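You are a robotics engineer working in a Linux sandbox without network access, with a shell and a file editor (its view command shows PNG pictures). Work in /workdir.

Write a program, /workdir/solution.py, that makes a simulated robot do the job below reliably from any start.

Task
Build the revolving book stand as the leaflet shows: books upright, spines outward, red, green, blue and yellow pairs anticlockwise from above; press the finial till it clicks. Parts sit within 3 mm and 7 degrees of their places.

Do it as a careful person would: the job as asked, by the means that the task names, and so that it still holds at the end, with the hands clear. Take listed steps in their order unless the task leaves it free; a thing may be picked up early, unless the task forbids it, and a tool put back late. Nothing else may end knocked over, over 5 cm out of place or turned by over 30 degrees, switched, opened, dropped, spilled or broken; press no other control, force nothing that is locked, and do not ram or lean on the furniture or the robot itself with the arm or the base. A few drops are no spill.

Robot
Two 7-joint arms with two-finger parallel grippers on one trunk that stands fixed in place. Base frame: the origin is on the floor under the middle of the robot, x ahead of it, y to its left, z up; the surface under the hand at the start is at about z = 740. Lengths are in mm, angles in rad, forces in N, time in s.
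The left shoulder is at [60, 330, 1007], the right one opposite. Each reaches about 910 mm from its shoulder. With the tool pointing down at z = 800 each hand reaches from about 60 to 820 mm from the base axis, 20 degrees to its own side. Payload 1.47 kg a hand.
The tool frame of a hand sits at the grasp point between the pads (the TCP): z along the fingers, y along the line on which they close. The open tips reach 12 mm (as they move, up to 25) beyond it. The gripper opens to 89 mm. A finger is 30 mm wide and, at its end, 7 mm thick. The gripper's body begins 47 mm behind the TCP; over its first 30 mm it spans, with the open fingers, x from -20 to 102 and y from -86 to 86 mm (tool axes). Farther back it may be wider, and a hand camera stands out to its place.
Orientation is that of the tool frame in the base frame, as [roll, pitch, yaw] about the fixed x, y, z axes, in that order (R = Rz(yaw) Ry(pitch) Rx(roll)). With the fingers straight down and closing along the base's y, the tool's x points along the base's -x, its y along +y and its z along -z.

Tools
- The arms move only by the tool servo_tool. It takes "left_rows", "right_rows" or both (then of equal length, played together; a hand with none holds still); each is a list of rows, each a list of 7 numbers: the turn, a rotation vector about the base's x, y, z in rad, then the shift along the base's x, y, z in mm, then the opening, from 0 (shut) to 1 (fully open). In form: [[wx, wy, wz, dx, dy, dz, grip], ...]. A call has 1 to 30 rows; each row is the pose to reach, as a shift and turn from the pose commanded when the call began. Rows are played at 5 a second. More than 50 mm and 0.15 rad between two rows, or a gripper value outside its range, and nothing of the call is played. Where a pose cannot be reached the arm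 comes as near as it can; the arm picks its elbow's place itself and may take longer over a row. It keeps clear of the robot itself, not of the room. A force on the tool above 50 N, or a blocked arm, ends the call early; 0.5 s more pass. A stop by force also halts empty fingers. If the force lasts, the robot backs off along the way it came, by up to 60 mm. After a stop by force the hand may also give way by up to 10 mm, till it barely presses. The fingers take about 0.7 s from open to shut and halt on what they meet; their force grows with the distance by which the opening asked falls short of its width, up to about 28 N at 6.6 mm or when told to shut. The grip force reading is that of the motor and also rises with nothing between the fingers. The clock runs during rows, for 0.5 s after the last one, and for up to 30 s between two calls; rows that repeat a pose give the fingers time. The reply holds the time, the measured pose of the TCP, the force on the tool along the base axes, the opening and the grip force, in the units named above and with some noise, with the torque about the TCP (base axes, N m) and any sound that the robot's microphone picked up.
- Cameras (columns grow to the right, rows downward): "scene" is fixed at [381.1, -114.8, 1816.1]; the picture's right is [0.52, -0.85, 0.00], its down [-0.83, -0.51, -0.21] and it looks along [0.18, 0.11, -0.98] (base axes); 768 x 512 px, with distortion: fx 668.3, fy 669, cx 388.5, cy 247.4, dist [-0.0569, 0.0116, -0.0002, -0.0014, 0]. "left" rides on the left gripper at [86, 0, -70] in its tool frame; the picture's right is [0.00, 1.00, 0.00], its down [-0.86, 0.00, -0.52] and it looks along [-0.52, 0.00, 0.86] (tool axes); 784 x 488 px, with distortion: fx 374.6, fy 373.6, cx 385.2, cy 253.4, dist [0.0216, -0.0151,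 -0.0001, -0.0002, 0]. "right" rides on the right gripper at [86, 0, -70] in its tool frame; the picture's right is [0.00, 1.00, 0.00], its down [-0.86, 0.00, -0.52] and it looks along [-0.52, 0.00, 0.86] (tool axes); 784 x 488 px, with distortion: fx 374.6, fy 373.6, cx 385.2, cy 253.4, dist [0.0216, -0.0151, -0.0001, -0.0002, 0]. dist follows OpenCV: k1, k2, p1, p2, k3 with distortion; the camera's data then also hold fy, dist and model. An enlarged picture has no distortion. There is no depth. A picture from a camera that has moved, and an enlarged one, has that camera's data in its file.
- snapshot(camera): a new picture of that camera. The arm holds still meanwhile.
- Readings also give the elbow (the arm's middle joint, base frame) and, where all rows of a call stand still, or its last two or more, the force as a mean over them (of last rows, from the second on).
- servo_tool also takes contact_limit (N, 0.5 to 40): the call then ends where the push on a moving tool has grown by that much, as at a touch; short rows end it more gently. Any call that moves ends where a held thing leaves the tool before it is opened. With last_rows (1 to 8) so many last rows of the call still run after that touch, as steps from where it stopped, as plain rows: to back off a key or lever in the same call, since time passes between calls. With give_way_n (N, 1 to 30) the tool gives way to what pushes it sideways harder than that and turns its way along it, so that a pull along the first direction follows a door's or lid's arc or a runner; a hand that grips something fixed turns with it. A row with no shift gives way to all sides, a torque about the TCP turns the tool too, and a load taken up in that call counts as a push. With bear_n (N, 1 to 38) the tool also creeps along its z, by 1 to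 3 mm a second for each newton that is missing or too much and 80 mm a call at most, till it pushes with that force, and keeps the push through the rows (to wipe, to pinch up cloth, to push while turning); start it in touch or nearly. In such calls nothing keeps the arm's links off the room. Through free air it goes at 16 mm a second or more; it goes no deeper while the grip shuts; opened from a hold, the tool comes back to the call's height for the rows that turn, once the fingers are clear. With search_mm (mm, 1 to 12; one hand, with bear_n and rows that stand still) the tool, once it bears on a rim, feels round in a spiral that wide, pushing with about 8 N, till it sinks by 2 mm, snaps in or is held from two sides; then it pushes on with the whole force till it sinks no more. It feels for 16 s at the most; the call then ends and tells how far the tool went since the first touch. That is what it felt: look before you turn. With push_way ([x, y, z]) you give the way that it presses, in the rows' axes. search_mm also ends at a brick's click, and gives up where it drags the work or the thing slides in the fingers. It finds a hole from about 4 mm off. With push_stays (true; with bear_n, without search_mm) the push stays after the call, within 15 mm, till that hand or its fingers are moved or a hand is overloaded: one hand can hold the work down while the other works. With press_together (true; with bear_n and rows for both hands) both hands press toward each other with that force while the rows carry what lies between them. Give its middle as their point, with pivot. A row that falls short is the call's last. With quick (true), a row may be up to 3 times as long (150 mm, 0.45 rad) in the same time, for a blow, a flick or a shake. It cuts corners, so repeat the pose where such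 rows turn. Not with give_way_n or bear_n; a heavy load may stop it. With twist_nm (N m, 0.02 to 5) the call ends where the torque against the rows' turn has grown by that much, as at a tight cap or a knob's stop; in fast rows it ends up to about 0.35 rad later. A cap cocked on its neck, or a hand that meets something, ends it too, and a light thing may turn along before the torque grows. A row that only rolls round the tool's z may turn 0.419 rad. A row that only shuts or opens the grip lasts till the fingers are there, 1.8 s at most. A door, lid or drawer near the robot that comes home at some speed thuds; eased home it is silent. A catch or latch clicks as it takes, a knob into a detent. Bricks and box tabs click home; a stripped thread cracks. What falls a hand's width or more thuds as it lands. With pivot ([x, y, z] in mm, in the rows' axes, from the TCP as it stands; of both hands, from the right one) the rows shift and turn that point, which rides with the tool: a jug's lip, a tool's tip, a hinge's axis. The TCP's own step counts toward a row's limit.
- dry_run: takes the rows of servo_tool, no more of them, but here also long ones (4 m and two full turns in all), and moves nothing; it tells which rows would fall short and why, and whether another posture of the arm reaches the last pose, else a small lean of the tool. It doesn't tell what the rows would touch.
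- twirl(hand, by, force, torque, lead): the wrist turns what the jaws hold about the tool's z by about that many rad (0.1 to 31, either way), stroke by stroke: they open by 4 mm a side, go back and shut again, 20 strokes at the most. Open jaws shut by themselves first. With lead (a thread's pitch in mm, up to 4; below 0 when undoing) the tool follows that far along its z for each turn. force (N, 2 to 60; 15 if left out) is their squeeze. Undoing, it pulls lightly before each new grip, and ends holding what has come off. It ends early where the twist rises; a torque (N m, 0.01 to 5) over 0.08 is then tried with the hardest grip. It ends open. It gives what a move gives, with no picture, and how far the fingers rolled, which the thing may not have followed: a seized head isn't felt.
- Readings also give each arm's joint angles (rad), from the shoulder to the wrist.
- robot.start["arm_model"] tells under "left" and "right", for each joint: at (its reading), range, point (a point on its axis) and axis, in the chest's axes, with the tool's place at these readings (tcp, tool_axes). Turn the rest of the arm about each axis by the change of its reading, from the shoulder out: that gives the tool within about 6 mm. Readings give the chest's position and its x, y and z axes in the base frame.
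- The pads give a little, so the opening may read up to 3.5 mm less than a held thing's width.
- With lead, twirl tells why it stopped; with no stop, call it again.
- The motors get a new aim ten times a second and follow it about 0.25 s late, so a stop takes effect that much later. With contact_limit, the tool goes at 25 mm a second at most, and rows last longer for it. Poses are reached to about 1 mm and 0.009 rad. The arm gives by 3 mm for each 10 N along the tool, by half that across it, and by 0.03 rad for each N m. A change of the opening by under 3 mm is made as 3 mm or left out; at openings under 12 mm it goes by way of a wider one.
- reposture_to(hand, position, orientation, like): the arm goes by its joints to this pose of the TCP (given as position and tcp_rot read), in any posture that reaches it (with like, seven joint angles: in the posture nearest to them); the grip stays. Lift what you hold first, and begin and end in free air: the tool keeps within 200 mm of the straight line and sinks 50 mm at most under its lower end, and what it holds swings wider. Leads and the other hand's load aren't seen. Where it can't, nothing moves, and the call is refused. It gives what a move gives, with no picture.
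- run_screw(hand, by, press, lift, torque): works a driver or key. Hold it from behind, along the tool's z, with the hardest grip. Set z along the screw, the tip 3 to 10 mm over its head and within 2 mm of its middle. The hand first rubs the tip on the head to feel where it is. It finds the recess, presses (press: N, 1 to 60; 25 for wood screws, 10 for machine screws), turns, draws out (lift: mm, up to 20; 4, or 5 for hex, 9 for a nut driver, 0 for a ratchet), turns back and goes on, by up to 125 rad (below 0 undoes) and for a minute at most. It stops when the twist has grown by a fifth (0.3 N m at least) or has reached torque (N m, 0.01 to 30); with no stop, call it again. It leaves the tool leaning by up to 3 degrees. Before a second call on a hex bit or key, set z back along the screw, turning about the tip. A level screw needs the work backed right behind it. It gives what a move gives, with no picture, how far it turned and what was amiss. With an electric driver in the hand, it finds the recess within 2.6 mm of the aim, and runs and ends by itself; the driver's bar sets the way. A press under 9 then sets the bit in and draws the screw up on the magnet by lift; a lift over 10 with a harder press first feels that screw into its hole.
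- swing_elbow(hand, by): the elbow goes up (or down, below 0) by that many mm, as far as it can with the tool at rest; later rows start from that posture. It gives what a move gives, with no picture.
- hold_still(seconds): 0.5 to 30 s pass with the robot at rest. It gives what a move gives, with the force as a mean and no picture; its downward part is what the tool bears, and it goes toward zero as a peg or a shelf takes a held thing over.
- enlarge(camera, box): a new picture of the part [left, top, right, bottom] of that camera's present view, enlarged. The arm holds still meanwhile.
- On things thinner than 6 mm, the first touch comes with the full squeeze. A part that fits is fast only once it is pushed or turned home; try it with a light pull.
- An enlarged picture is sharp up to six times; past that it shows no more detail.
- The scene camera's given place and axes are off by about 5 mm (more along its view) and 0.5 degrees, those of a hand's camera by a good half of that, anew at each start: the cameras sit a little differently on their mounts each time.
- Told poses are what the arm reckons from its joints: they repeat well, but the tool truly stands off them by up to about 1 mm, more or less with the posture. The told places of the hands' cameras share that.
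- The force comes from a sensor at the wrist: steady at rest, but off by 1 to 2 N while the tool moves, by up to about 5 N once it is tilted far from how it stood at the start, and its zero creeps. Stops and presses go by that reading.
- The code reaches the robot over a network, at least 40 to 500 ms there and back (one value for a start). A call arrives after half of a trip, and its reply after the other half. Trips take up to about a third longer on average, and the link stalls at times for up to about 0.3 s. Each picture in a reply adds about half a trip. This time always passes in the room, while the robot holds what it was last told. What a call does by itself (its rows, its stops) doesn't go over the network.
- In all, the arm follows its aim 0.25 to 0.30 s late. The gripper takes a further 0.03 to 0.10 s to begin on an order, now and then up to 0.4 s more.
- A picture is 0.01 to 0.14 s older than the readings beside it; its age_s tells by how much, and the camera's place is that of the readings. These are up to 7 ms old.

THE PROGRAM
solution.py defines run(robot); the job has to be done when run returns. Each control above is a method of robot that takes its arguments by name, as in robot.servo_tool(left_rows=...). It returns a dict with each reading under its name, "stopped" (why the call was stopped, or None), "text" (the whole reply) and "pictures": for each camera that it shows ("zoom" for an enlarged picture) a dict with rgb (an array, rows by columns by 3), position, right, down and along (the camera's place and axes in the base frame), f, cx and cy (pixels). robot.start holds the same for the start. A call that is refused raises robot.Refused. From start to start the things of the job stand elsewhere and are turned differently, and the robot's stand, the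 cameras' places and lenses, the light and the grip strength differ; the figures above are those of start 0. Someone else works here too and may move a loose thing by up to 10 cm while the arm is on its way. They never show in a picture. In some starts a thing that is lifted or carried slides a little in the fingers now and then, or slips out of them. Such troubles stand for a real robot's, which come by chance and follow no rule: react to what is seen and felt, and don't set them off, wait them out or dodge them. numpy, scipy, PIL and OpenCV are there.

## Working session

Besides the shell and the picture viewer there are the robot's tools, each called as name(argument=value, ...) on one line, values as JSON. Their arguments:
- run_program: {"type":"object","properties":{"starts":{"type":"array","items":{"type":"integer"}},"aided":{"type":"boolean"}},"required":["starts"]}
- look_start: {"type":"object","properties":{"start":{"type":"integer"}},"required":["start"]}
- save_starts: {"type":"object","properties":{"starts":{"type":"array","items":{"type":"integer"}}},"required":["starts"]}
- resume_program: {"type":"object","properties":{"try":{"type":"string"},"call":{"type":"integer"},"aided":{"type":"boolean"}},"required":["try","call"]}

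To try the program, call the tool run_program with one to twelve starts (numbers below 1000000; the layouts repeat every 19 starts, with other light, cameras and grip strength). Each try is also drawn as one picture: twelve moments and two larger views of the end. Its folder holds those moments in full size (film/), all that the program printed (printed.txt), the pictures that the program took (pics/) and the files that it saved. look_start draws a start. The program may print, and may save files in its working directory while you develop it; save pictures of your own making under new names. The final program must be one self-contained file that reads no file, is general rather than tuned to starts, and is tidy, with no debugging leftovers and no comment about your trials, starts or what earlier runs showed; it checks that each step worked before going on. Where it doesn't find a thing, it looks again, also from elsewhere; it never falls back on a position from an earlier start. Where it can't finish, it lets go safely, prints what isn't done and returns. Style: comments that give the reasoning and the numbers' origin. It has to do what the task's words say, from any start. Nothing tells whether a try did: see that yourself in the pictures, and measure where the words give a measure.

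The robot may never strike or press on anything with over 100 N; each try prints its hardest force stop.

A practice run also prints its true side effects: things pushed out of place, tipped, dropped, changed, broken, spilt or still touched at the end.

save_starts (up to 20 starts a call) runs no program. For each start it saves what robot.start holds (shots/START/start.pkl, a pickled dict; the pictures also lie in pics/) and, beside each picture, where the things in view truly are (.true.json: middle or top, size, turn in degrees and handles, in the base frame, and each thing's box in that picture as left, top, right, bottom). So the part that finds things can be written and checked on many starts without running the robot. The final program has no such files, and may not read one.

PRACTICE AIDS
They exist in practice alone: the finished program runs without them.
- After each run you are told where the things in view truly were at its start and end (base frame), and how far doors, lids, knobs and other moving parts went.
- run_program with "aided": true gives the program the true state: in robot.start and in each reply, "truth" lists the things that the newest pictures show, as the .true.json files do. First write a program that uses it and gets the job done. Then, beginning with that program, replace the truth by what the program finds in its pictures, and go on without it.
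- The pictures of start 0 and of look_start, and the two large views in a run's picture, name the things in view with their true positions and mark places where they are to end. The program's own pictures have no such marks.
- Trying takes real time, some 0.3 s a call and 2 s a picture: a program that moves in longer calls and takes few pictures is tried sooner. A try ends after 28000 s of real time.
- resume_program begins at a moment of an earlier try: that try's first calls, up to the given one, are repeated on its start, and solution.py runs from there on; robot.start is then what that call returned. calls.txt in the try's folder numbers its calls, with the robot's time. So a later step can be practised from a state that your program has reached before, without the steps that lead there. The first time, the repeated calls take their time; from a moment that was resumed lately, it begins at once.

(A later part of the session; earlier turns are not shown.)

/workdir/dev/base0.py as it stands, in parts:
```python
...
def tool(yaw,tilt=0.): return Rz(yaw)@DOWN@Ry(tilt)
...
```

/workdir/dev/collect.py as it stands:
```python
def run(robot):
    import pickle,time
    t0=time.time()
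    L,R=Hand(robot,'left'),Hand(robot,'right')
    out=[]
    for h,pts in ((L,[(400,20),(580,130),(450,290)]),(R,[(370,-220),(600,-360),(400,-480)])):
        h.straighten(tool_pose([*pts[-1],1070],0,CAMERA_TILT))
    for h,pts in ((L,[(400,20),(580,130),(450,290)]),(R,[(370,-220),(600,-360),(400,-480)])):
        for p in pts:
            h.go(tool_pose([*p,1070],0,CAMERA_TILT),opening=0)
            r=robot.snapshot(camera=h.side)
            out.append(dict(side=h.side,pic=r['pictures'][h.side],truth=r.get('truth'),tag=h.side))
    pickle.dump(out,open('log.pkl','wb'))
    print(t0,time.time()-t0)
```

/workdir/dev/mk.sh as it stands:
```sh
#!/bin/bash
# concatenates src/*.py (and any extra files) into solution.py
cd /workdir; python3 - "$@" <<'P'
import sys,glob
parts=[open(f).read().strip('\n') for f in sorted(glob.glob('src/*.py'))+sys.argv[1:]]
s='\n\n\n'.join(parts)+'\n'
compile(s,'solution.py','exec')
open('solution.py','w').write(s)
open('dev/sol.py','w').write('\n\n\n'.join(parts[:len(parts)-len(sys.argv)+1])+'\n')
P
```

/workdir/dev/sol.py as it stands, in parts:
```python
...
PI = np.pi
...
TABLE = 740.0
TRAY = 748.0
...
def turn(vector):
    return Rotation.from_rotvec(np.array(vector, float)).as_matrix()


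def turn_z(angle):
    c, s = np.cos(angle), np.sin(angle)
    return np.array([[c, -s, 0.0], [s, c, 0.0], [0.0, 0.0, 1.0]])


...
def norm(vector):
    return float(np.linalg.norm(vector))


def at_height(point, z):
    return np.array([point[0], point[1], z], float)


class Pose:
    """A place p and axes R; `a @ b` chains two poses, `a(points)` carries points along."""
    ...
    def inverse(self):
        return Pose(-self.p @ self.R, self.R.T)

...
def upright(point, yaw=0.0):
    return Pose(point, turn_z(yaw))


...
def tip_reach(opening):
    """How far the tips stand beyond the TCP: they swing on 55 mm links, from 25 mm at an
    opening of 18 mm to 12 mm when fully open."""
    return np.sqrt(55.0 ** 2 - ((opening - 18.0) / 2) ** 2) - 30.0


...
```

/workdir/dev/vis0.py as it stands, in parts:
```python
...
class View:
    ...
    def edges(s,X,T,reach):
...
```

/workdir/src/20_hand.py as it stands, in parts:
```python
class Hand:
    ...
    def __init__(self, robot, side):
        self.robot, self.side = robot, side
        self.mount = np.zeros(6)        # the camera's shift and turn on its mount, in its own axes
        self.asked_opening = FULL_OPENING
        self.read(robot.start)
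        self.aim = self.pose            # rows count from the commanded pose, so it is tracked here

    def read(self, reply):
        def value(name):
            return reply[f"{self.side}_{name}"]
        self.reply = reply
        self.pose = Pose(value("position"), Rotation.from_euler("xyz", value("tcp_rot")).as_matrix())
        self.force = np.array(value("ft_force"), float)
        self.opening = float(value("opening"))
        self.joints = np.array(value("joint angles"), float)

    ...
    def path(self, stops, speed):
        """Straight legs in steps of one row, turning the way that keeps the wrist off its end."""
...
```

View /workdir/dev/a.png

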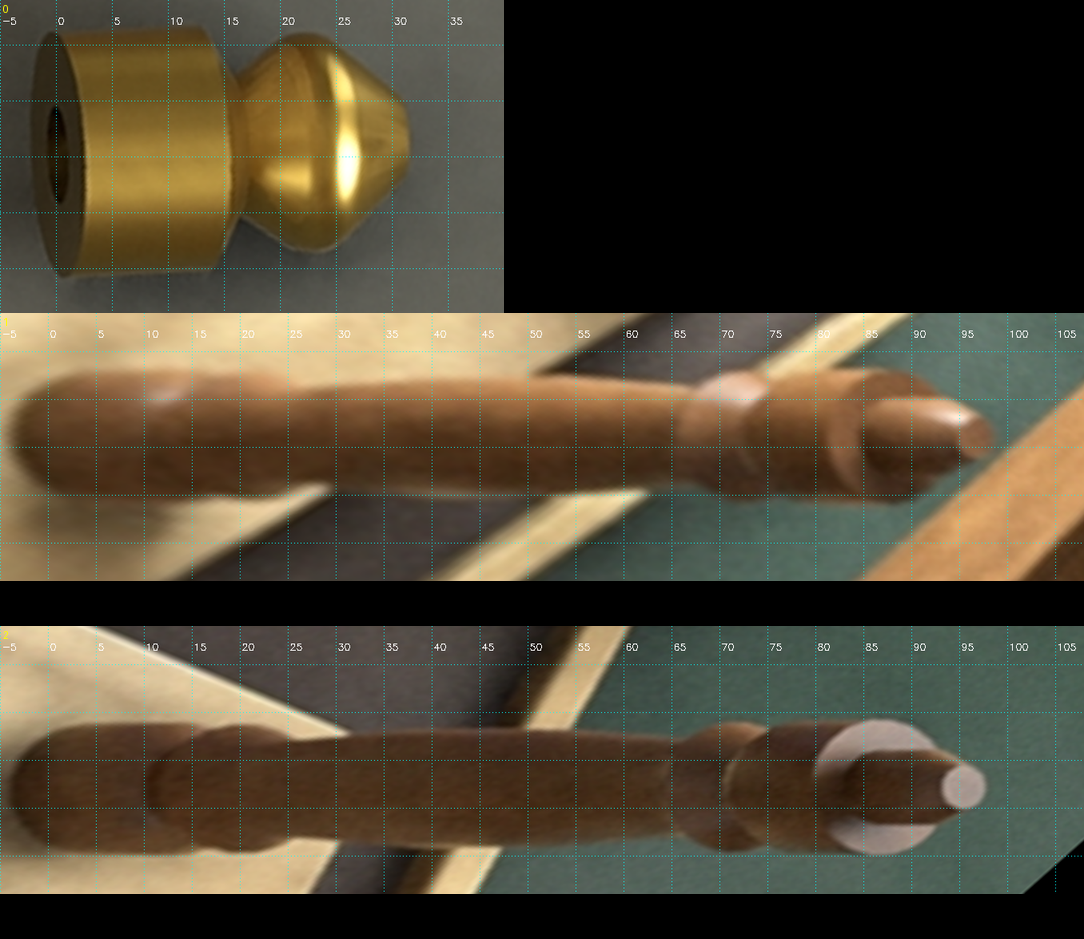

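```bash
cd /workdir; cat > src/12_shapes.py <<'E'
# ---------------------------------------------------------------------------------------------
# Shapes. Sizes were measured in enlarged hand-camera pictures of the kit. Each part's frame
# lies in the middle of its underside with z up.
# ---------------------------------------------------------------------------------------------

FOOT_HEIGHT, SPINDLE_HEIGHT, RING_HEIGHT = 18.0, 156.0, 8.0
PLATE, STOREY, TOP_PLATE, BOSS = 15.0, 80.0, 8.0, 14.0
HOLE_AT, SLOT_AT, SLOT_DEPTH, PIN_DEPTH = 65.0, (44.0, -13.5), 9.0, 8.0
DECK_SEAT = TABLE + FOOT_HEIGHT + RING_HEIGHT
SPINDLE_TOP = TABLE + SPINDLE_HEIGHT


def line(a, b, count):
    """Edge samples are rows of a point and the edge's direction there."""
    a, b = np.array(a, float), np.array(b, float)
    shares = (np.arange(count) + 1) / (count + 1)
    return np.c_[a + np.outer(shares, b - a), np.tile((b - a) / norm(b - a), (count, 1))]


def circle(centre, radius, count):
    a = np.arange(count) * 2 * PI / count
    return np.c_[centre + radius * np.c_[np.cos(a), np.sin(a), 0 * a], -np.sin(a), np.cos(a), 0 * a]


def fourfold(*samples):
    rows = np.vstack(samples).reshape(-1, 3)
    return np.vstack([(rows @ turn_z(k * PI / 2).T).reshape(-1, 6) for k in range(4)])


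def box_corners(box):
    return np.array(list(itertools.product(*zip(*box))), float)


def box_edges(box, spacing):
    return np.vstack([line(a, b, max(3, int(norm(b - a) / spacing)))
                      for a, b in itertools.combinations(box_corners(box), 2) if (a != b).sum() == 1])


def behind_boxes(points, eye, boxes):
    """Which points a box hides. Boxes are shrunk by 0.3 mm so as not to hide their own edges."""
    hidden = np.zeros(len(points), bool)
    way = eye - points + 1e-9
    for low, high in boxes:
        a, b = (np.add(low, 0.3) - points) / way, (np.add(high, -0.3) - points) / way
        enter, leave = np.minimum(a, b).max(1), np.maximum(a, b).min(1)
        hidden |= (enter < leave) & (leave > 0) & (enter < 1)
    return hidden


class Shape:
    """A part's visible edges, and boxes that stand for its bulk."""

    def __init__(self, name, edges, boxes):
        self.name, self.edges, self.boxes = name, np.vstack(edges), boxes
        self.height = max(high[2] for _, high in boxes)
        self.cloud = np.vstack([
            list(itertools.product(*[np.linspace(a, b, int((b - a) / 7) + 2) for a, b in zip(*box)]))
            for box in boxes])

    def outline(self, eye):
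        return self.edges[~behind_boxes(self.edges[:, :3], eye, self.boxes)]


class Turned(Shape):
    """A turned part, from its profile of (z, radius); its outline depends on the viewpoint."""

    def __init__(self, name, profile, rims, boxes, spacing):
        super().__init__(name, [circle((0, 0, z), r, count) for z, r, count in rims], boxes)
        self.profile = np.array(profile, float)
        self.flank = np.vstack([line((r0, 0, z0), (r1, 0, z1), max(1, int((z1 - z0) / spacing)))
                                for (z0, r0), (z1, r1) in zip(profile, profile[1:]) if z1 - z0 > 1])

    def outline(self, eye):
        r, _, z, dr, _, dz = self.flank.T
        grazing = (r + dr / dz * (eye[2] - z)) / (np.hypot(eye[0], eye[1]) + 1e-9)
        samples = [self.edges]
        for side in (1, -1):
            a = np.arctan2(eye[1], eye[0]) + side * np.arccos(np.clip(grazing, -1, 1))
            c, s = np.cos(a), np.sin(a)
            samples.append(np.c_[r * c, r * s, z, dr * c, dr * s, dz][abs(grazing) < 1])
        samples = np.vstack(samples)
        way = eye - samples[:, :3]
        way /= np.linalg.norm(way, axis=1, keepdims=True)
        ray = samples[:, None, :3] + np.geomspace(0.7, 150, 40)[:, None] * way[:, None]
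        bulk = np.interp(ray[..., 2], *self.profile.T, left=0, right=0)
        return samples[~(np.hypot(ray[..., 0], ray[..., 1]) < bulk - 0.1).any(1)]


FOOT = Turned("foot", [(0, 70), (10, 70), (18, 58), (18.01, 4), (151, 4), (156, 2)],
              [(0, 70, 60), (10, 70, 60), (156, 2, 16)],
              [((-50, -50, 0), (50, 50, 18)), ((-4, -4, 18), (4, 4, 156))], 4)
RING = Turned("bearing ring", [(0, 18), (8, 18)], [(0, 18, 40), (8, 18, 60), (8, 4.4, 30)],
              [((-16, -16, 0), (16, 16, 8))], 3)
LOWER_DECK = Shape("lower deck", [
    fourfold(line((75, -75, 15), (75, 75, 15), 24), circle((HOLE_AT, HOLE_AT, 15), 4.25, 16),
             line((18, -10.75, 15), (70, -10.75, 15), 10), line((18, -16.25, 15), (70, -16.25, 15), 10),
             line((15.5, -15.5, 95), (15.5, 15.5, 95), 8)),
    circle((0, 0, 95), 4.55, 24)],
    [((-75, -75, 0), (75, 75, 15)), ((-15.5, -15.5, 15), (15.5, 15.5, 95))])
TOP_DECK = Shape("top deck", [
    fourfold(line((75, -75, 8), (75, 75, 8), 24), circle((HOLE_AT, HOLE_AT, 8), 4.75, 20)),
    circle((0, 0, 22), 18, 30), circle((0, 0, 22), 4.4, 24)],
    [((-75, -75, 0), (75, 75, 8)), ((-13, -13, 8), (13, 13, 22))])
PARTITION_BOX = ((-26, -2.5, 0), (26, 2.5, 89))
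PARTITION = Shape("partition", [box_edges(PARTITION_BOX, 4)], [PARTITION_BOX])
POST = Turned("post", [(0, 2), (4, 3.9), (8, 3.9), (8.01, 6.5), (16, 6.5), (19, 4.8), (22, 6.3),
                       (26, 4.6), (42, 6), (54, 6), (70, 4.6), (74, 6.3), (77, 4.8), (80, 6.5),
                       (88, 6.5), (88.01, 3.9), (93, 3.9), (98, 2)],
              [(8.01, 6.5, 30), (88, 6.5, 36), (98, 2, 16)], [((-6.5, -6.5, 0), (6.5, 6.5, 98))], 2.5)
FINIAL = Turned("finial", [(0, 11), (14, 11), (14.01, 5.5), (16, 5.8), (19, 8.2), (21.5, 9.5),
                           (23.5, 9.5), (26, 7.8), (31, 3)],
                [(0, 11, 40), (14, 11, 40), (31, 3, 12)], [((-10, -10, 0), (10, 10, 31))], 1.2)
# A book's spine faces its +x. The block of pages lies a little inside the covers.
BOOK_BOX = ((-25, -12, 0), (25, 12, 70))
PAGES_BOX = ((-23.5, -10, 69), (21, 10, 69.01))
BOOK = Shape("book", [
    *[line((-25, y, z), (23, y, z), 10) for y in (-12, 12) for z in (0, 69.5)],
    *[line((x, y, 0), (x, y, 70), 8) for x, y in ((-25, -12), (-25, 12), (24.4, -11.4), (24.4, 11.4))],
    *[line((25, -11, z), (25, 11, z), 10) for z in (0.5, 69.3)],
    *[line((-23.5, y, 69.5), (21, y, 69.5), 14) for y in (-10, 10)],
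    *[line((x, -10, 69), (x, 10, 69), 10) for x in (-23.5, 21)]],
    [((-24.5, -11.6, 0), (24.5, 11.6, 69))])


def gripper_boxes(opening):
    """The gripper's bulk in the tool frame, as one hand's camera shows the other hand."""
    gap, tip = opening / 2, tip_reach(opening)
    finger = [((-15, gap, tip - 42), (15, gap + 6.5, tip)),              # the thin end
              ((-15, gap, tip - 52), (15, gap + 14, tip - 11.5)),        # the rib on its back
              ((-15, gap, tip - 55), (15, gap + 20, tip - 41)),
              ((-15, gap + 3, tip - 75), (15, gap + 36, tip - 52)),
              ((-15, gap + 20, tip - 85), (15, min(gap + 60, 86), tip - 62))]
    mirrored = [((low[0], -high[1], low[2]), (high[0], -low[1], high[2])) for low, high in finger]
    return finger + mirrored + [((-28, -60, -85), (28, 60, -47)), ((-53, -55, -250), (42, 55, -83)),
                                ((74, -16, -100), (110, 16, -58)), ((30, -10, -130), (90, 10, -80))]


class Thing:
    """A part and where it was last seen or put."""

    def __init__(self, shape, pose, colour=None):
        self.shape, self.pose, self.colour = shape, pose, colour

    def __str__(self):
        return f"{self.colour} {self.shape.name}" if self.colour else self.shape.name
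E
cat > src/14_view.py <<'E'
# ---------------------------------------------------------------------------------------------
# Pictures, and fitting a shape's edges to them.
# ---------------------------------------------------------------------------------------------

# Ranges of hue (degrees), saturation and brightness, sampled from the kit under various light.
COLOURS = {
    "wood": ((14, 33), (0.33, 1), 25), "pale": ((31, 64), (0.13, 0.6), 80),
    "brass": ((33, 60), (0.55, 1), 30), "white": ((-40, 320), (0, 0.24), 175),
    "felt": ((75, 195), (0.05, 0.42), 12), "red": ((-30, 13), (0.36, 1), 35),
    "green": ((85, 170), (0.38, 1), 25), "blue": ((200, 255), (0.3, 1), 25),
    "yellow": ((38, 66), (0.42, 1), 60)}
FELT_TINT = np.array([0.833, 1.0, 0.85])


class View:
    """One picture of a hand camera, freed of lens distortion."""

    def __init__(self, picture, hand):
        self.hand, self.tool = hand, hand.pose
        self.fingers = gripper_boxes(hand.opening)[:10]
        # The camera's data count from a pixel's corner, OpenCV from its middle.
        self.K = np.array([[picture["f"], 0, picture["cx"] - 0.5],
                           [0, picture.get("fy", picture["f"]), picture["cy"] - 0.5], [0, 0, 1]])
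        self.rgb = np.ascontiguousarray(picture["rgb"], np.uint8)
        self.size = self.rgb.shape[1::-1]
        if picture.get("dist") is not None:
            maps = cv2.initUndistortRectifyMap(self.K, np.array(picture["dist"], float), None, self.K,
                                               self.size, cv2.CV_32FC1)
            self.rgb = cv2.remap(self.rgb, *maps, cv2.INTER_CUBIC, borderMode=cv2.BORDER_REPLICATE)
        self.smooth = cv2.GaussianBlur(self.rgb.astype(np.float32), (0, 0), 0.9)
        u, _, v = np.linalg.svd(np.array([picture[k] for k in ("right", "down", "along")], float).T)
        self.told = Pose(picture["position"], u @ v)

    @property
    def camera(self):
        return self.told @ self.hand.mount

    def project(self, points):
        q = self.camera.inverse()(np.atleast_2d(points)) @ self.K.T
        return q[:, :2] / np.maximum(q[:, 2:], 1.0)

    def sees(self, points, screens=()):
        """Which points lie in the picture, hidden neither by the fingers nor by other things."""
        pixels = self.project(points)
        seen = (pixels > 3).all(1) & (pixels < np.subtract(self.size, 4)).all(1)
        for pose, boxes in [(self.tool, self.fingers)] + [(t.pose, t.shape.boxes) for t in screens]:
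            back = pose.inverse()
            seen &= ~behind_boxes(back(points), back(self.camera.p), boxes)
        return seen

    def clear_of_fingers(self):
        mask = np.ones(self.size[::-1], np.uint8)
        for box in self.fingers:
            hull = cv2.convexHull(self.project(self.tool(box_corners(box))).astype(np.int32))
            cv2.fillConvexPoly(mask, hull, 0)
        return cv2.erode(mask, np.ones((21, 21), np.uint8)).astype(np.float32)

    def felt_balance(self):
        """Channel gains that give the table's felt its usual tint, undoing the colour cast."""
        r, g, b = self.smooth.transpose(2, 0, 1)
        felt = np.median(self.smooth[(g > 1.06 * r) & (g > b) & (g < 1.7 * r)], axis=0)
        return np.clip(np.nan_to_num(FELT_TINT * felt[1] / felt, nan=1.0), 0.8, 1.25)

    def mask(self, name):
        """Where the picture shows a colour; "dark" is a hole or slot in wood."""
        if name == "dark":
            red = self.smooth[..., 0]
            around = cv2.morphologyEx(red, cv2.MORPH_CLOSE, np.ones((25, 25), np.uint8))
            return (red < 0.5 * around).astype(np.float32)
        balanced = (self.smooth * self.hand.balance).astype(np.float32)
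        hue, saturation, value = cv2.split(cv2.cvtColor(balanced, cv2.COLOR_RGB2HSV))
        (h0, h1), (s0, s1), darkest = COLOURS[name]
        hue = (hue + 40) % 360 - 40
        return ((hue >= h0) & (hue <= h1) & (saturation >= s0) & (saturation <= s1)
                & (value >= darkest)).astype(np.float32)

    def shows(self, name, points, screens=()):
        """The colour mask at those points that are in sight."""
        u, v = np.round(self.project(points)[self.sees(points, screens)]).astype(int).T
        return self.mask(name)[v, u]

    def edges_across(self, pixels, normals, reach):
        """Offsets and strengths (0 to 1) of the six clearest edges along each normal."""
        steps = np.arange(-reach - 1, reach + 1.01, 0.5)
        along = np.c_[normals[:, 1], -normals[:, 0]]
        lanes = []
        for aside in (-1.5, 0, 1.5):
            at = ((pixels + aside * along)[:, None] + steps[:, None] * normals[:, None]).astype(np.float32)
            lanes.append(cv2.remap(self.smooth, at[..., 0], at[..., 1], cv2.INTER_CUBIC,
                                   borderMode=cv2.BORDER_REPLICATE))
        mean = sum(lanes) / 3
        slope = np.linalg.norm(mean[:, 2:] - mean[:, :-2], axis=2)
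        askew = np.linalg.norm(lanes[2] - lanes[0], axis=2)[:, 2:-2] / 3
        before, here, after = slope[:, :-2], slope[:, 1:-1], slope[:, 2:]
        # Grain alone gives slopes of about 2 grey levels a pixel; edges that run askew count less.
        clear = np.maximum(here - 1.5 * askew - 1.5, 0) * (here >= before) * (here > after)
        offsets = steps[2:-2] + 0.25 * (before - after) / np.minimum(before - 2 * here + after, -1e-3)
        best = np.argsort(-clear, axis=1)[:, :6]
        clear = np.take_along_axis(clear, best, 1)
        return np.take_along_axis(offsets, best, 1) * (clear > 0), clear / (clear + 4)


def nudged(pose, step, about=(0, 0, 0)):
    """The pose after a shift and a turn (six numbers) in its own axes, about a point of its own."""
    R = turn(step[3:])
    return pose @ Pose(step[:3] + about - R @ about, R)


class Edges:
    """A shape's outline laid over one picture, with the picture's edges near each sample."""

    def __init__(self, shape, pose, view, spread, about, screens):
        samples = shape.outline(pose.inverse()(view.camera.p))
        samples = samples[view.sees(pose(samples[:, :3]), screens)]
        self.view, self.points = view, samples[:, :3]
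        self.pixels = view.project(pose(self.points))
        along = view.project(pose(self.points + 0.05 * samples[:, 3:])) - self.pixels
        self.normals = np.c_[-along[:, 1], along[:, 0]] / (np.hypot(*along.T)[:, None] + 1e-12)
        self.jacobian = np.stack([self.shift(nudged(pose, 1e-3 * axis, about)) * 1e3
                                  for axis in np.eye(6)], axis=1)
        # An edge is good to about 0.7 pixels, and the models to about 0.2 mm.
        self.blur = np.full(len(samples), np.hypot(0.7, 0.2 * view.K[0, 0] / norm(pose.p - view.camera.p)))
        self.offsets = self.strengths = np.zeros((0, 6))
        if len(samples):
            reach = np.linalg.norm(self.jacobian * spread, axis=1).max() * 2.5 + 3 * self.blur[0]
            self.offsets, self.strengths = view.edges_across(self.pixels, self.normals, min(int(reach), 120))

    def shift(self, pose):
        return ((self.view.project(pose(self.points)) - self.pixels) * self.normals).sum(1)


class Fit:
    """The pose near `guess` at which a shape's outline lies best on the pictures' edges.

    `spread` tells how far off the guess may be (three shifts, three turns, in the shape's axes).
    A cloud of trial poses that shrinks round the best one gets past stray edges; least squares
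    then finish. `support` is the share of the visible outline that lies on an edge."""

    TRIALS = np.vstack([np.zeros(6), np.random.default_rng(0).normal(size=(500, 6))])

    def __init__(self, shape, guess, views, spread, about=(0, 0, 0), screens=()):
        spread, about = np.maximum(spread, 1e-6), np.array(about, float)
        self.pose, self.support, self.step = guess, 0.0, np.zeros(6)
        for share in (1, 0.55, 0.3, 0.15, 0.07, 0, 0, 0):
            self.edges = [Edges(shape, self.pose, view, share * spread, about, screens) for view in views]
            J, blur, offsets, strengths = (np.concatenate([getattr(e, name) for e in self.edges])
                                           for name in ("jacobian", "blur", "offsets", "strengths"))
            if len(J) < 15:
                self.support = 0.0
                return
            if share:
                trials = self.TRIALS * share * spread
                width = np.hypot(blur, 0.3 * share * np.linalg.norm(J * spread, axis=1))[:, None]
                miss = (((trials @ J.T)[..., None] - offsets) / width).astype(np.float32)
                score = (strengths / (1 + miss ** 2)).max(2).mean(1)
                self.step += trials[np.argmax(score - 0.002 * (((self.step + trials) / spread) ** 2).sum(1))]
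            else:
                weights = strengths / (1 + (offsets / blur[:, None]) ** 2) ** 2
                self.matched = offsets[np.arange(len(J)), weights.argmax(1)]
                self.weight = weights.max(1) / blur ** 2
                normal = J.T @ (J * self.weight[:, None]) + np.diag(spread ** -2.0)
                self.step += np.linalg.solve(normal, J.T @ (self.weight * self.matched) - self.step / spread ** 2)
                self.support = float(((abs(offsets) < 1.5 * blur[:, None]) & (strengths > 0.25)).any(1).mean())
            self.pose = nudged(guess, self.step, about)


def calibrate(hand, fits):
    """Finds how the camera sits on its mount: only with the right mount do views of the deck
    from several headings and places agree. Returns the deck's pose and the misfit in pixels."""
    deck = upright(np.mean([fit.pose.p for fit in fits], axis=0), fits[0].pose.yaw)
    deck.p[2] = min((TABLE, TRAY, DECK_SEAT), key=lambda z: abs(z - deck.p[2]) - 5 * (z == TRAY))

    def misses(x):
        hand.mount = nudged(Pose(), x[:6])
        return np.concatenate([(fit.edges[0].shift(nudged(deck, x[6:])) - fit.matched) * np.sqrt(fit.weight)
                               for fit in fits])

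    # The mount is told to 3 mm and 0.3 degrees; the deck lies level at a known height.
    spread = np.array([3, 3, 3, 0.005, 0.005, 0.005, 9, 9, 0.05, 0.001, 0.001, 0.1])
    x = np.zeros(12)
    for _ in range(4):
        miss = misses(x)
        J = np.stack([(misses(x + 1e-4 * axis) - miss) * 1e4 for axis in np.eye(12)], axis=1)
        x -= np.linalg.solve(J.T @ J + np.diag(spread ** -2.0), J.T @ miss + x / spread ** 2)
    return nudged(deck, x[6:]), float(np.sqrt(np.mean(misses(x) ** 2)))
E
cat > src/16_find.py <<'E'
# ---------------------------------------------------------------------------------------------
# Finding things anywhere on the table. Colour masks are laid out as plans at the height of a
# part's top; only what truly lies at that height coincides in pictures from several places.
# ---------------------------------------------------------------------------------------------

class Plan:
    """A grid over the table, by default over all that the arms reach; rows run along x."""

    CELL = 1.5

    def __init__(self, views, low=(190, -760), high=(900, 560)):
        self.views, self.low = views, np.array(low, float)
        self.shape = tuple(((high - self.low) / self.CELL).astype(int))

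    def place(self, cells):
        return self.low + self.CELL * np.asarray(cells)

    def stack(self, colour, heights):
        """For each view: where the colour shows at all these heights, and where that is in sight."""
        shown, seen = [], []
        for view in self.views:
            both, camera, planes = np.dstack([view.mask(colour), view.clear_of_fingers()]), view.camera, []
            for z in heights:
                plane = np.c_[[0, self.CELL, 0], [self.CELL, 0, 0], at_height(self.low, z) - camera.p]
                planes.append(cv2.warpPerspective(both, view.K @ camera.R.T @ plane, self.shape[::-1],
                                                  flags=cv2.INTER_LINEAR | cv2.WARP_INVERSE_MAP))
            least = np.min(planes, axis=0)
            shown.append(least[..., 0] * least[..., 1])
            seen.append(least[..., 1])
        return np.array(shown), np.array(seen)

    def layer(self, colour, *heights):
        shown, seen = self.stack(colour, heights)
        return shown.sum(0) / np.maximum(seen.sum(0), min(len(seen), 1.3))

    def match(self, terms, radius, yaws=(0.0,)):
        """The best score and yaw in each cell. A term is a layer and a function of x and y in the
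        part's frame that tells where the layer should be set and where it should not."""
        half = int(radius / self.CELL)
        x, y = np.mgrid[-half:half + 1, -half:half + 1] * self.CELL
        best, best_yaw = np.full(self.shape, -9.0, np.float32), np.zeros(self.shape)
        for yaw in yaws:
            score, (c, s) = 0, (np.cos(yaw), np.sin(yaw))
            for layer, pattern in terms:
                inside, outside = pattern(c * x + s * y, c * y - s * x)
                kernel = (inside / inside.sum() - outside / outside.sum()) / len(terms)
                score = score + cv2.filter2D(layer, -1, kernel.astype(np.float32), borderType=cv2.BORDER_CONSTANT)
            best_yaw[score > best] = yaw
            best = np.maximum(best, score)
        return best, best_yaw

    def peaks(self, matches, least, apart, most):
        """Poses at the best scores, best first; `matches` holds a match for each height of rest."""
        levels = list(matches)
        scores = np.array([matches[z][0] for z in levels])
        rows, columns = np.indices(self.shape)
        found = []
        while len(found) < most and scores.max() > least:
            level, i, j = np.unravel_index(scores.argmax(), scores.shape)
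            found.append(upright(at_height(self.place((i, j)), levels[level]), matches[levels[level]][1][i, j]))
            found[-1].score = float(scores.max())  # DEV
            scores[:, np.hypot(rows - i, columns - j) < apart / self.CELL] = -9
        return found


def disc(radius, gap, rim):
    return lambda x, y: (np.hypot(x, y) < radius, abs(np.hypot(x, y) - radius - gap - rim / 2) < rim / 2)


def oblong(half_x, half_y, gap, rim):
    def pattern(x, y):
        out = np.maximum(abs(x) - half_x, abs(y) - half_y)
        return out < 0, (out > gap) & (out < gap + rim)
    return pattern


def corner_holes(x, y):
    return disc(4, 2, 3)(abs(x) - HOLE_AT, abs(y) - HOLE_AT)


def slots(x, y):
    four = [oblong(25, 2.5, 2, 4)(a - SLOT_AT[0], b - SLOT_AT[1]) for a, b in ((x, y), (y, -x), (-x, -y), (-y, x))]
    return np.any(four, axis=0)


def find_foot(plan):
    return plan.peaks({TABLE: plan.match([(plan.layer("wood", TABLE + 10), disc(68, 4, 9))], 84)}, 0.45, 80, 2)


def find_deck(plan, thickness, levels, marks):
    matches = {}
    for z in levels:
        dark = plan.layer("dark", z + thickness)
        terms = [(plan.layer("wood", z + thickness), oblong(74, 74, 3, 6))] + [(dark, mark) for mark in marks]
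        matches[z] = plan.match(terms, 118, np.radians(np.arange(-45, 45, 2.5)))
    return plan.peaks(matches, 0.3, 100, 3)


def find_lower_deck(plan):
    return find_deck(plan, PLATE, [TRAY - 3], [corner_holes, slots])


def find_top_deck(plan):
    return find_deck(plan, TOP_PLATE, [TRAY - 3], [corner_holes])


def find_ring(plan):
    return plan.peaks({z: plan.match([(plan.layer("brass", z + RING_HEIGHT), disc(17, 3, 4))], 26)
                       for z in (TABLE, TRAY)}, 0.35, 25, 4)


def find_finial(plan):
    return plan.peaks({z: plan.match([(plan.layer("brass", z + 11), disc(11, 9, 5))], 27)
                       for z in (TABLE, TRAY)}, 0.25, 25, 8)


def find_partitions(plan):
    layer = plan.layer("pale", *(TRAY + np.array([15, 40, 65, 87])))
    return plan.peaks({TRAY: plan.match([(layer, oblong(25, 2.3, 3, 6))], 38, np.radians(np.arange(0, 180, 4)))},
                      0.35, 30, 6)


def find_posts(plan):
    layer = plan.layer("wood", *(TRAY + np.array([16, 35, 55, 75, 90])))
    return plan.peaks({TRAY + 2: plan.match([(layer, disc(5, 5, 6))], 18)}, 0.4, 25, 6)


def find_books(plan):
    return plan.peaks({z: plan.match([(plan.layer("white", z + 69), oblong(22, 9.5, 1.5, 4))], 34,
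                                     np.radians(np.arange(0, 180, 5))) for z in (TABLE, TRAY)}, 0.4, 24, 12)


def grid(*axes):
    return np.array(list(itertools.product(*axes)), float)


def book_colour(pose, views, screens):
    """The colour of a book's covers, or None if they show none."""
    covers = pose(grid(np.linspace(-20, 20, 9), (-11.7, 11.7), (20, 35, 45, 55, 62, 69.5)))
    share = {name: np.concatenate([view.shows(name, covers, screens) for view in views] + [[0]]).mean()
             for name in ("red", "green", "blue", "yellow")}
    name = max(share, key=share.get)
    return name if share[name] > 0.2 else None


def spine_evidence(pose, colour, views, screens):
    """Above zero if the pose's +x end is the spine: that end is bound in the covers' colour,
    while the other shows the pages. Both are taken at the same distance from the pages' middle."""
    end = np.vstack([grid((23.6, 24.4, 25.2), np.linspace(-6, 6, 7), (69.7,)),
                     grid((26.3,), np.linspace(-6, 6, 5), (15, 22, 35, 65))])
    shares = [np.concatenate([view.shows(colour, pose(end * (side, 1, 1) - (1.25, 0, 0)), screens)
                              for view in views] + [[0]]).mean() for side in (1, -1)]
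    return float(shares[0] - shares[1])
E
python3 - <<'E'
import re
s=open('/workdir/src/20_hand.py').read()
s=s.replace("self.mount = np.zeros(6)        # the camera's shift and turn on its mount, in its own axes","self.mount = Pose()             # how the camera truly sits, in its told axes\n        self.balance = np.ones(3)")
open('/workdir/src/20_hand.py','w').write(s)
E
dev/mk.sh dev/collect.py; cat > dev/off.py <<'E'
import sys,pickle,glob,time; sys.path.insert(0,'/workdir/dev')
from sol import *; from mont import mont
np.set_printoptions(precision=2,suppress=True,linewidth=170)
CAM=Pose([86,0,-70],np.array([[0,1,0],[-np.cos(.5431),0,-np.sin(.5431)],[-np.sin(.5431),0,np.cos(.5431)]]).T)
class FH:
    def __init__(s): s.mount=Pose(); s.balance=np.ones(3); s.opening=0; s.pose=Pose()
def mkview(pic,h=None,opening=0):
    h=h or FH(); h.opening=opening; v=View(pic,h); v.tool=v.told@CAM.inverse(); return v
def overlay(v,items,k=1,crop=None):
    img=cv2.resize(v.rgb,None,fx=k,fy=k,interpolation=cv2.INTER_CUBIC); U=[]
    for shape,pose in items:
        X=pose(shape.outline(pose.inverse()(v.camera.p))[:,:3]); X=X[v.sees(X)]
        for u in v.project(X):
            U.append(u); cv2.circle(img,tuple(np.round(((u+.5)*k-.5)*16).astype(int).tolist()),12,(255,0,255),-1,cv2.LINE_AA,4)
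    if crop and U:
        c=((np.min(U,0)+np.max(U,0))/2*k).astype(int); x,y=np.clip(c-crop//2,0,np.array(img.shape[1::-1])-crop); img=img[y:y+crop,x:x+crop]
    return img
E
cat > dev/t_find.py <<'E'
from off import *
for f in sorted(glob.glob('/workdir/runs/006_*/log.pkl')):
    L=pickle.load(open(f,'rb')); H={'left':FH(),'right':FH()}
    V={s:[mkview(e['pic'],H[s]) for e in L if e['side']==s] for s in H}
    for s in H: H[s].balance=V[s][0].felt_balance()
    T={(t['name'],tuple(t['centre'])):t for e in L for t in e['truth']}
    t0=time.time(); out=f.split('_')[-1][5:7]
    for name,fn,s in (('foot',find_foot,'left'),('lower',find_lower_deck,'left'),('top',find_top_deck,'left'),('ring',find_ring,'left'),('fini',find_finial,'left'),('part',find_partitions,'left'),('post',find_posts,'right'),('book',find_books,'right')):
        out+=' |'+name
        R=fn(Plan(V[s]))
        for p in R:
            d=[norm(p.p[:2]-c[:2]) for (n,c) in T if name in n]
            out+=' %d'%(p.score*100)+('/%d'%min(d) if d and min(d)<20 else '')
            if name=='book': out+=(book_colour(p,V[s],[Thing(BOOK,q) for q in R]) or '-')[0]
    print(out,'%.0fs'%(time.time()-t0))
E
cd dev; python3 t_find.py
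```

```text
19 |foot 93/0 |lower 67/2 47 |top 82/3 55 32 |ring 93/1 50 47 44 |fini 93 80 60 59 58 57 56 54 |part 78/0 73/1 72 69 69/1 61 |post 90 89/3 79/1 74/2 60 53 |book 89/3b 83/5r 83/6b 82y 80/1g 79y 75/3g 73/5r 56b 52b 47- 47- 11s
20 |foot 87/3 |lower 69/3 43 |top 69/2 52 34 |ring 93/2 56 38 |fini 88 84 48 44 43 43 |part 76 57/5 53/2 48/7 46 45 |post 95/2 89/2 73 69 67 67 |book 95/3g 95/3r 92/3b 92/3r 91/4b 91y 86/2g 72y 50- 50- 48- 45- 10s
21 |foot 92/5 |lower 70/2 38 |top 80 69/3 31 |ring 97/4 50 46 39 |fini 96 80 59 57 55 51 48 44 |part 67 60 57 54 49 48 |post 98 80/2 74/4 69/7 67 60 |book 91/1g 91/1g 90/1b 89/1r 89y 88/1b 77/5r 76y 51- 50b 49- 48- 12s
22 |foot 93/3 |lower 70/2 43 |top 80/3 58 36 |ring 93/3 60 54 40 |fini 95 80 77 55 53 41 33 33 |part 77/2 76/2 73 71 69 64 |post 98/2 94 91/1 86/3 65 65 |book 92/3r 91/3g 91/3b 89/0r 88/2g 87y 85y 76/4b 50b 47b 43- 41- 11s
23 |foot 93/3 45 |lower 57/5 50 |top 65/3 40 36 |ring 95/5 53 52 40 |fini 96 73 57 55 40 34 34 26 |part 67 59 55/10 53 52 52 |post 93/2 93/2 86/2 73 69 65 |book 93/3g 89/3b 89/4r 87y 87/2r 85/7g 83/5b 73y 56b 50y 50- 50- 12s
24 |foot 94/3 45 |lower 64/3 57 |top 68/2 40 38 |ring 97/3 63 36 |fini 94 86 54 48 46 42 41 32 |part 83/4 69 61/5 57 54 52 |post 98/3 96/3 93/3 71 71 67 |book 94/1g 93/6r 92/5r 91/4g 90/3b 89/4b 89y 85- 54- 53b 49- 48- 11s
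25 |foot 95/3 |lower 51 50/5 |top 64/5 35 34 |ring 96/4 61 56 36 |fini 94 92 65 58 54 44 40 31 |part 94/4 92/5 80 76/2 67 52 |post 93 88/4 85/6 81/6 60 58 |book 91/4g 90/6b 89/7g 87/8b 87/7r 83/6r 80y 79y 52- 50- 46b 44- 12s
26 |foot 92/2 46 |lower 73/3 42 |top 71/4 58 34 |ring 94/1 52 45 43 |fini 94 82 64 52 50 46 28 26 |part 64 62 58 56 54/5 53 |post 93/1 93/0 89/2 74 74 65 |book 96/3r 95/4g 94/1g 94/0r 91y 89/1b 87y 83/3b 55b 47- 47- 42b 12s
28 |foot 87/7 |lower 76/0 40 |top 75 73/1 35 |ring 95/2 59 45 38 |fini 91 87 60 56 54 51 44 28 |part 69/4 60 60/6 59 57 57 |post 73/5 64 64 63 60 60 |book 97/4g 95/1r 95/2b 94/2g 94y 92/1r 90/1b 89y 56- 54- 54b 49- 12s
29 |foot 93/5 |lower 76/4 47 |top 79/4 59 33 |ring 71/8 61 45 44 |fini 91 74 60 51 49 47 43 |part 80/4 80 60/3 54/6 43 41 |post 93/3 91/4 77 67 66 64/1 |book 93/1b 91/3g 90/1g 87/2r 86/1b 86y 65/4r 64y 54b 48- 47- 47- 11s
```

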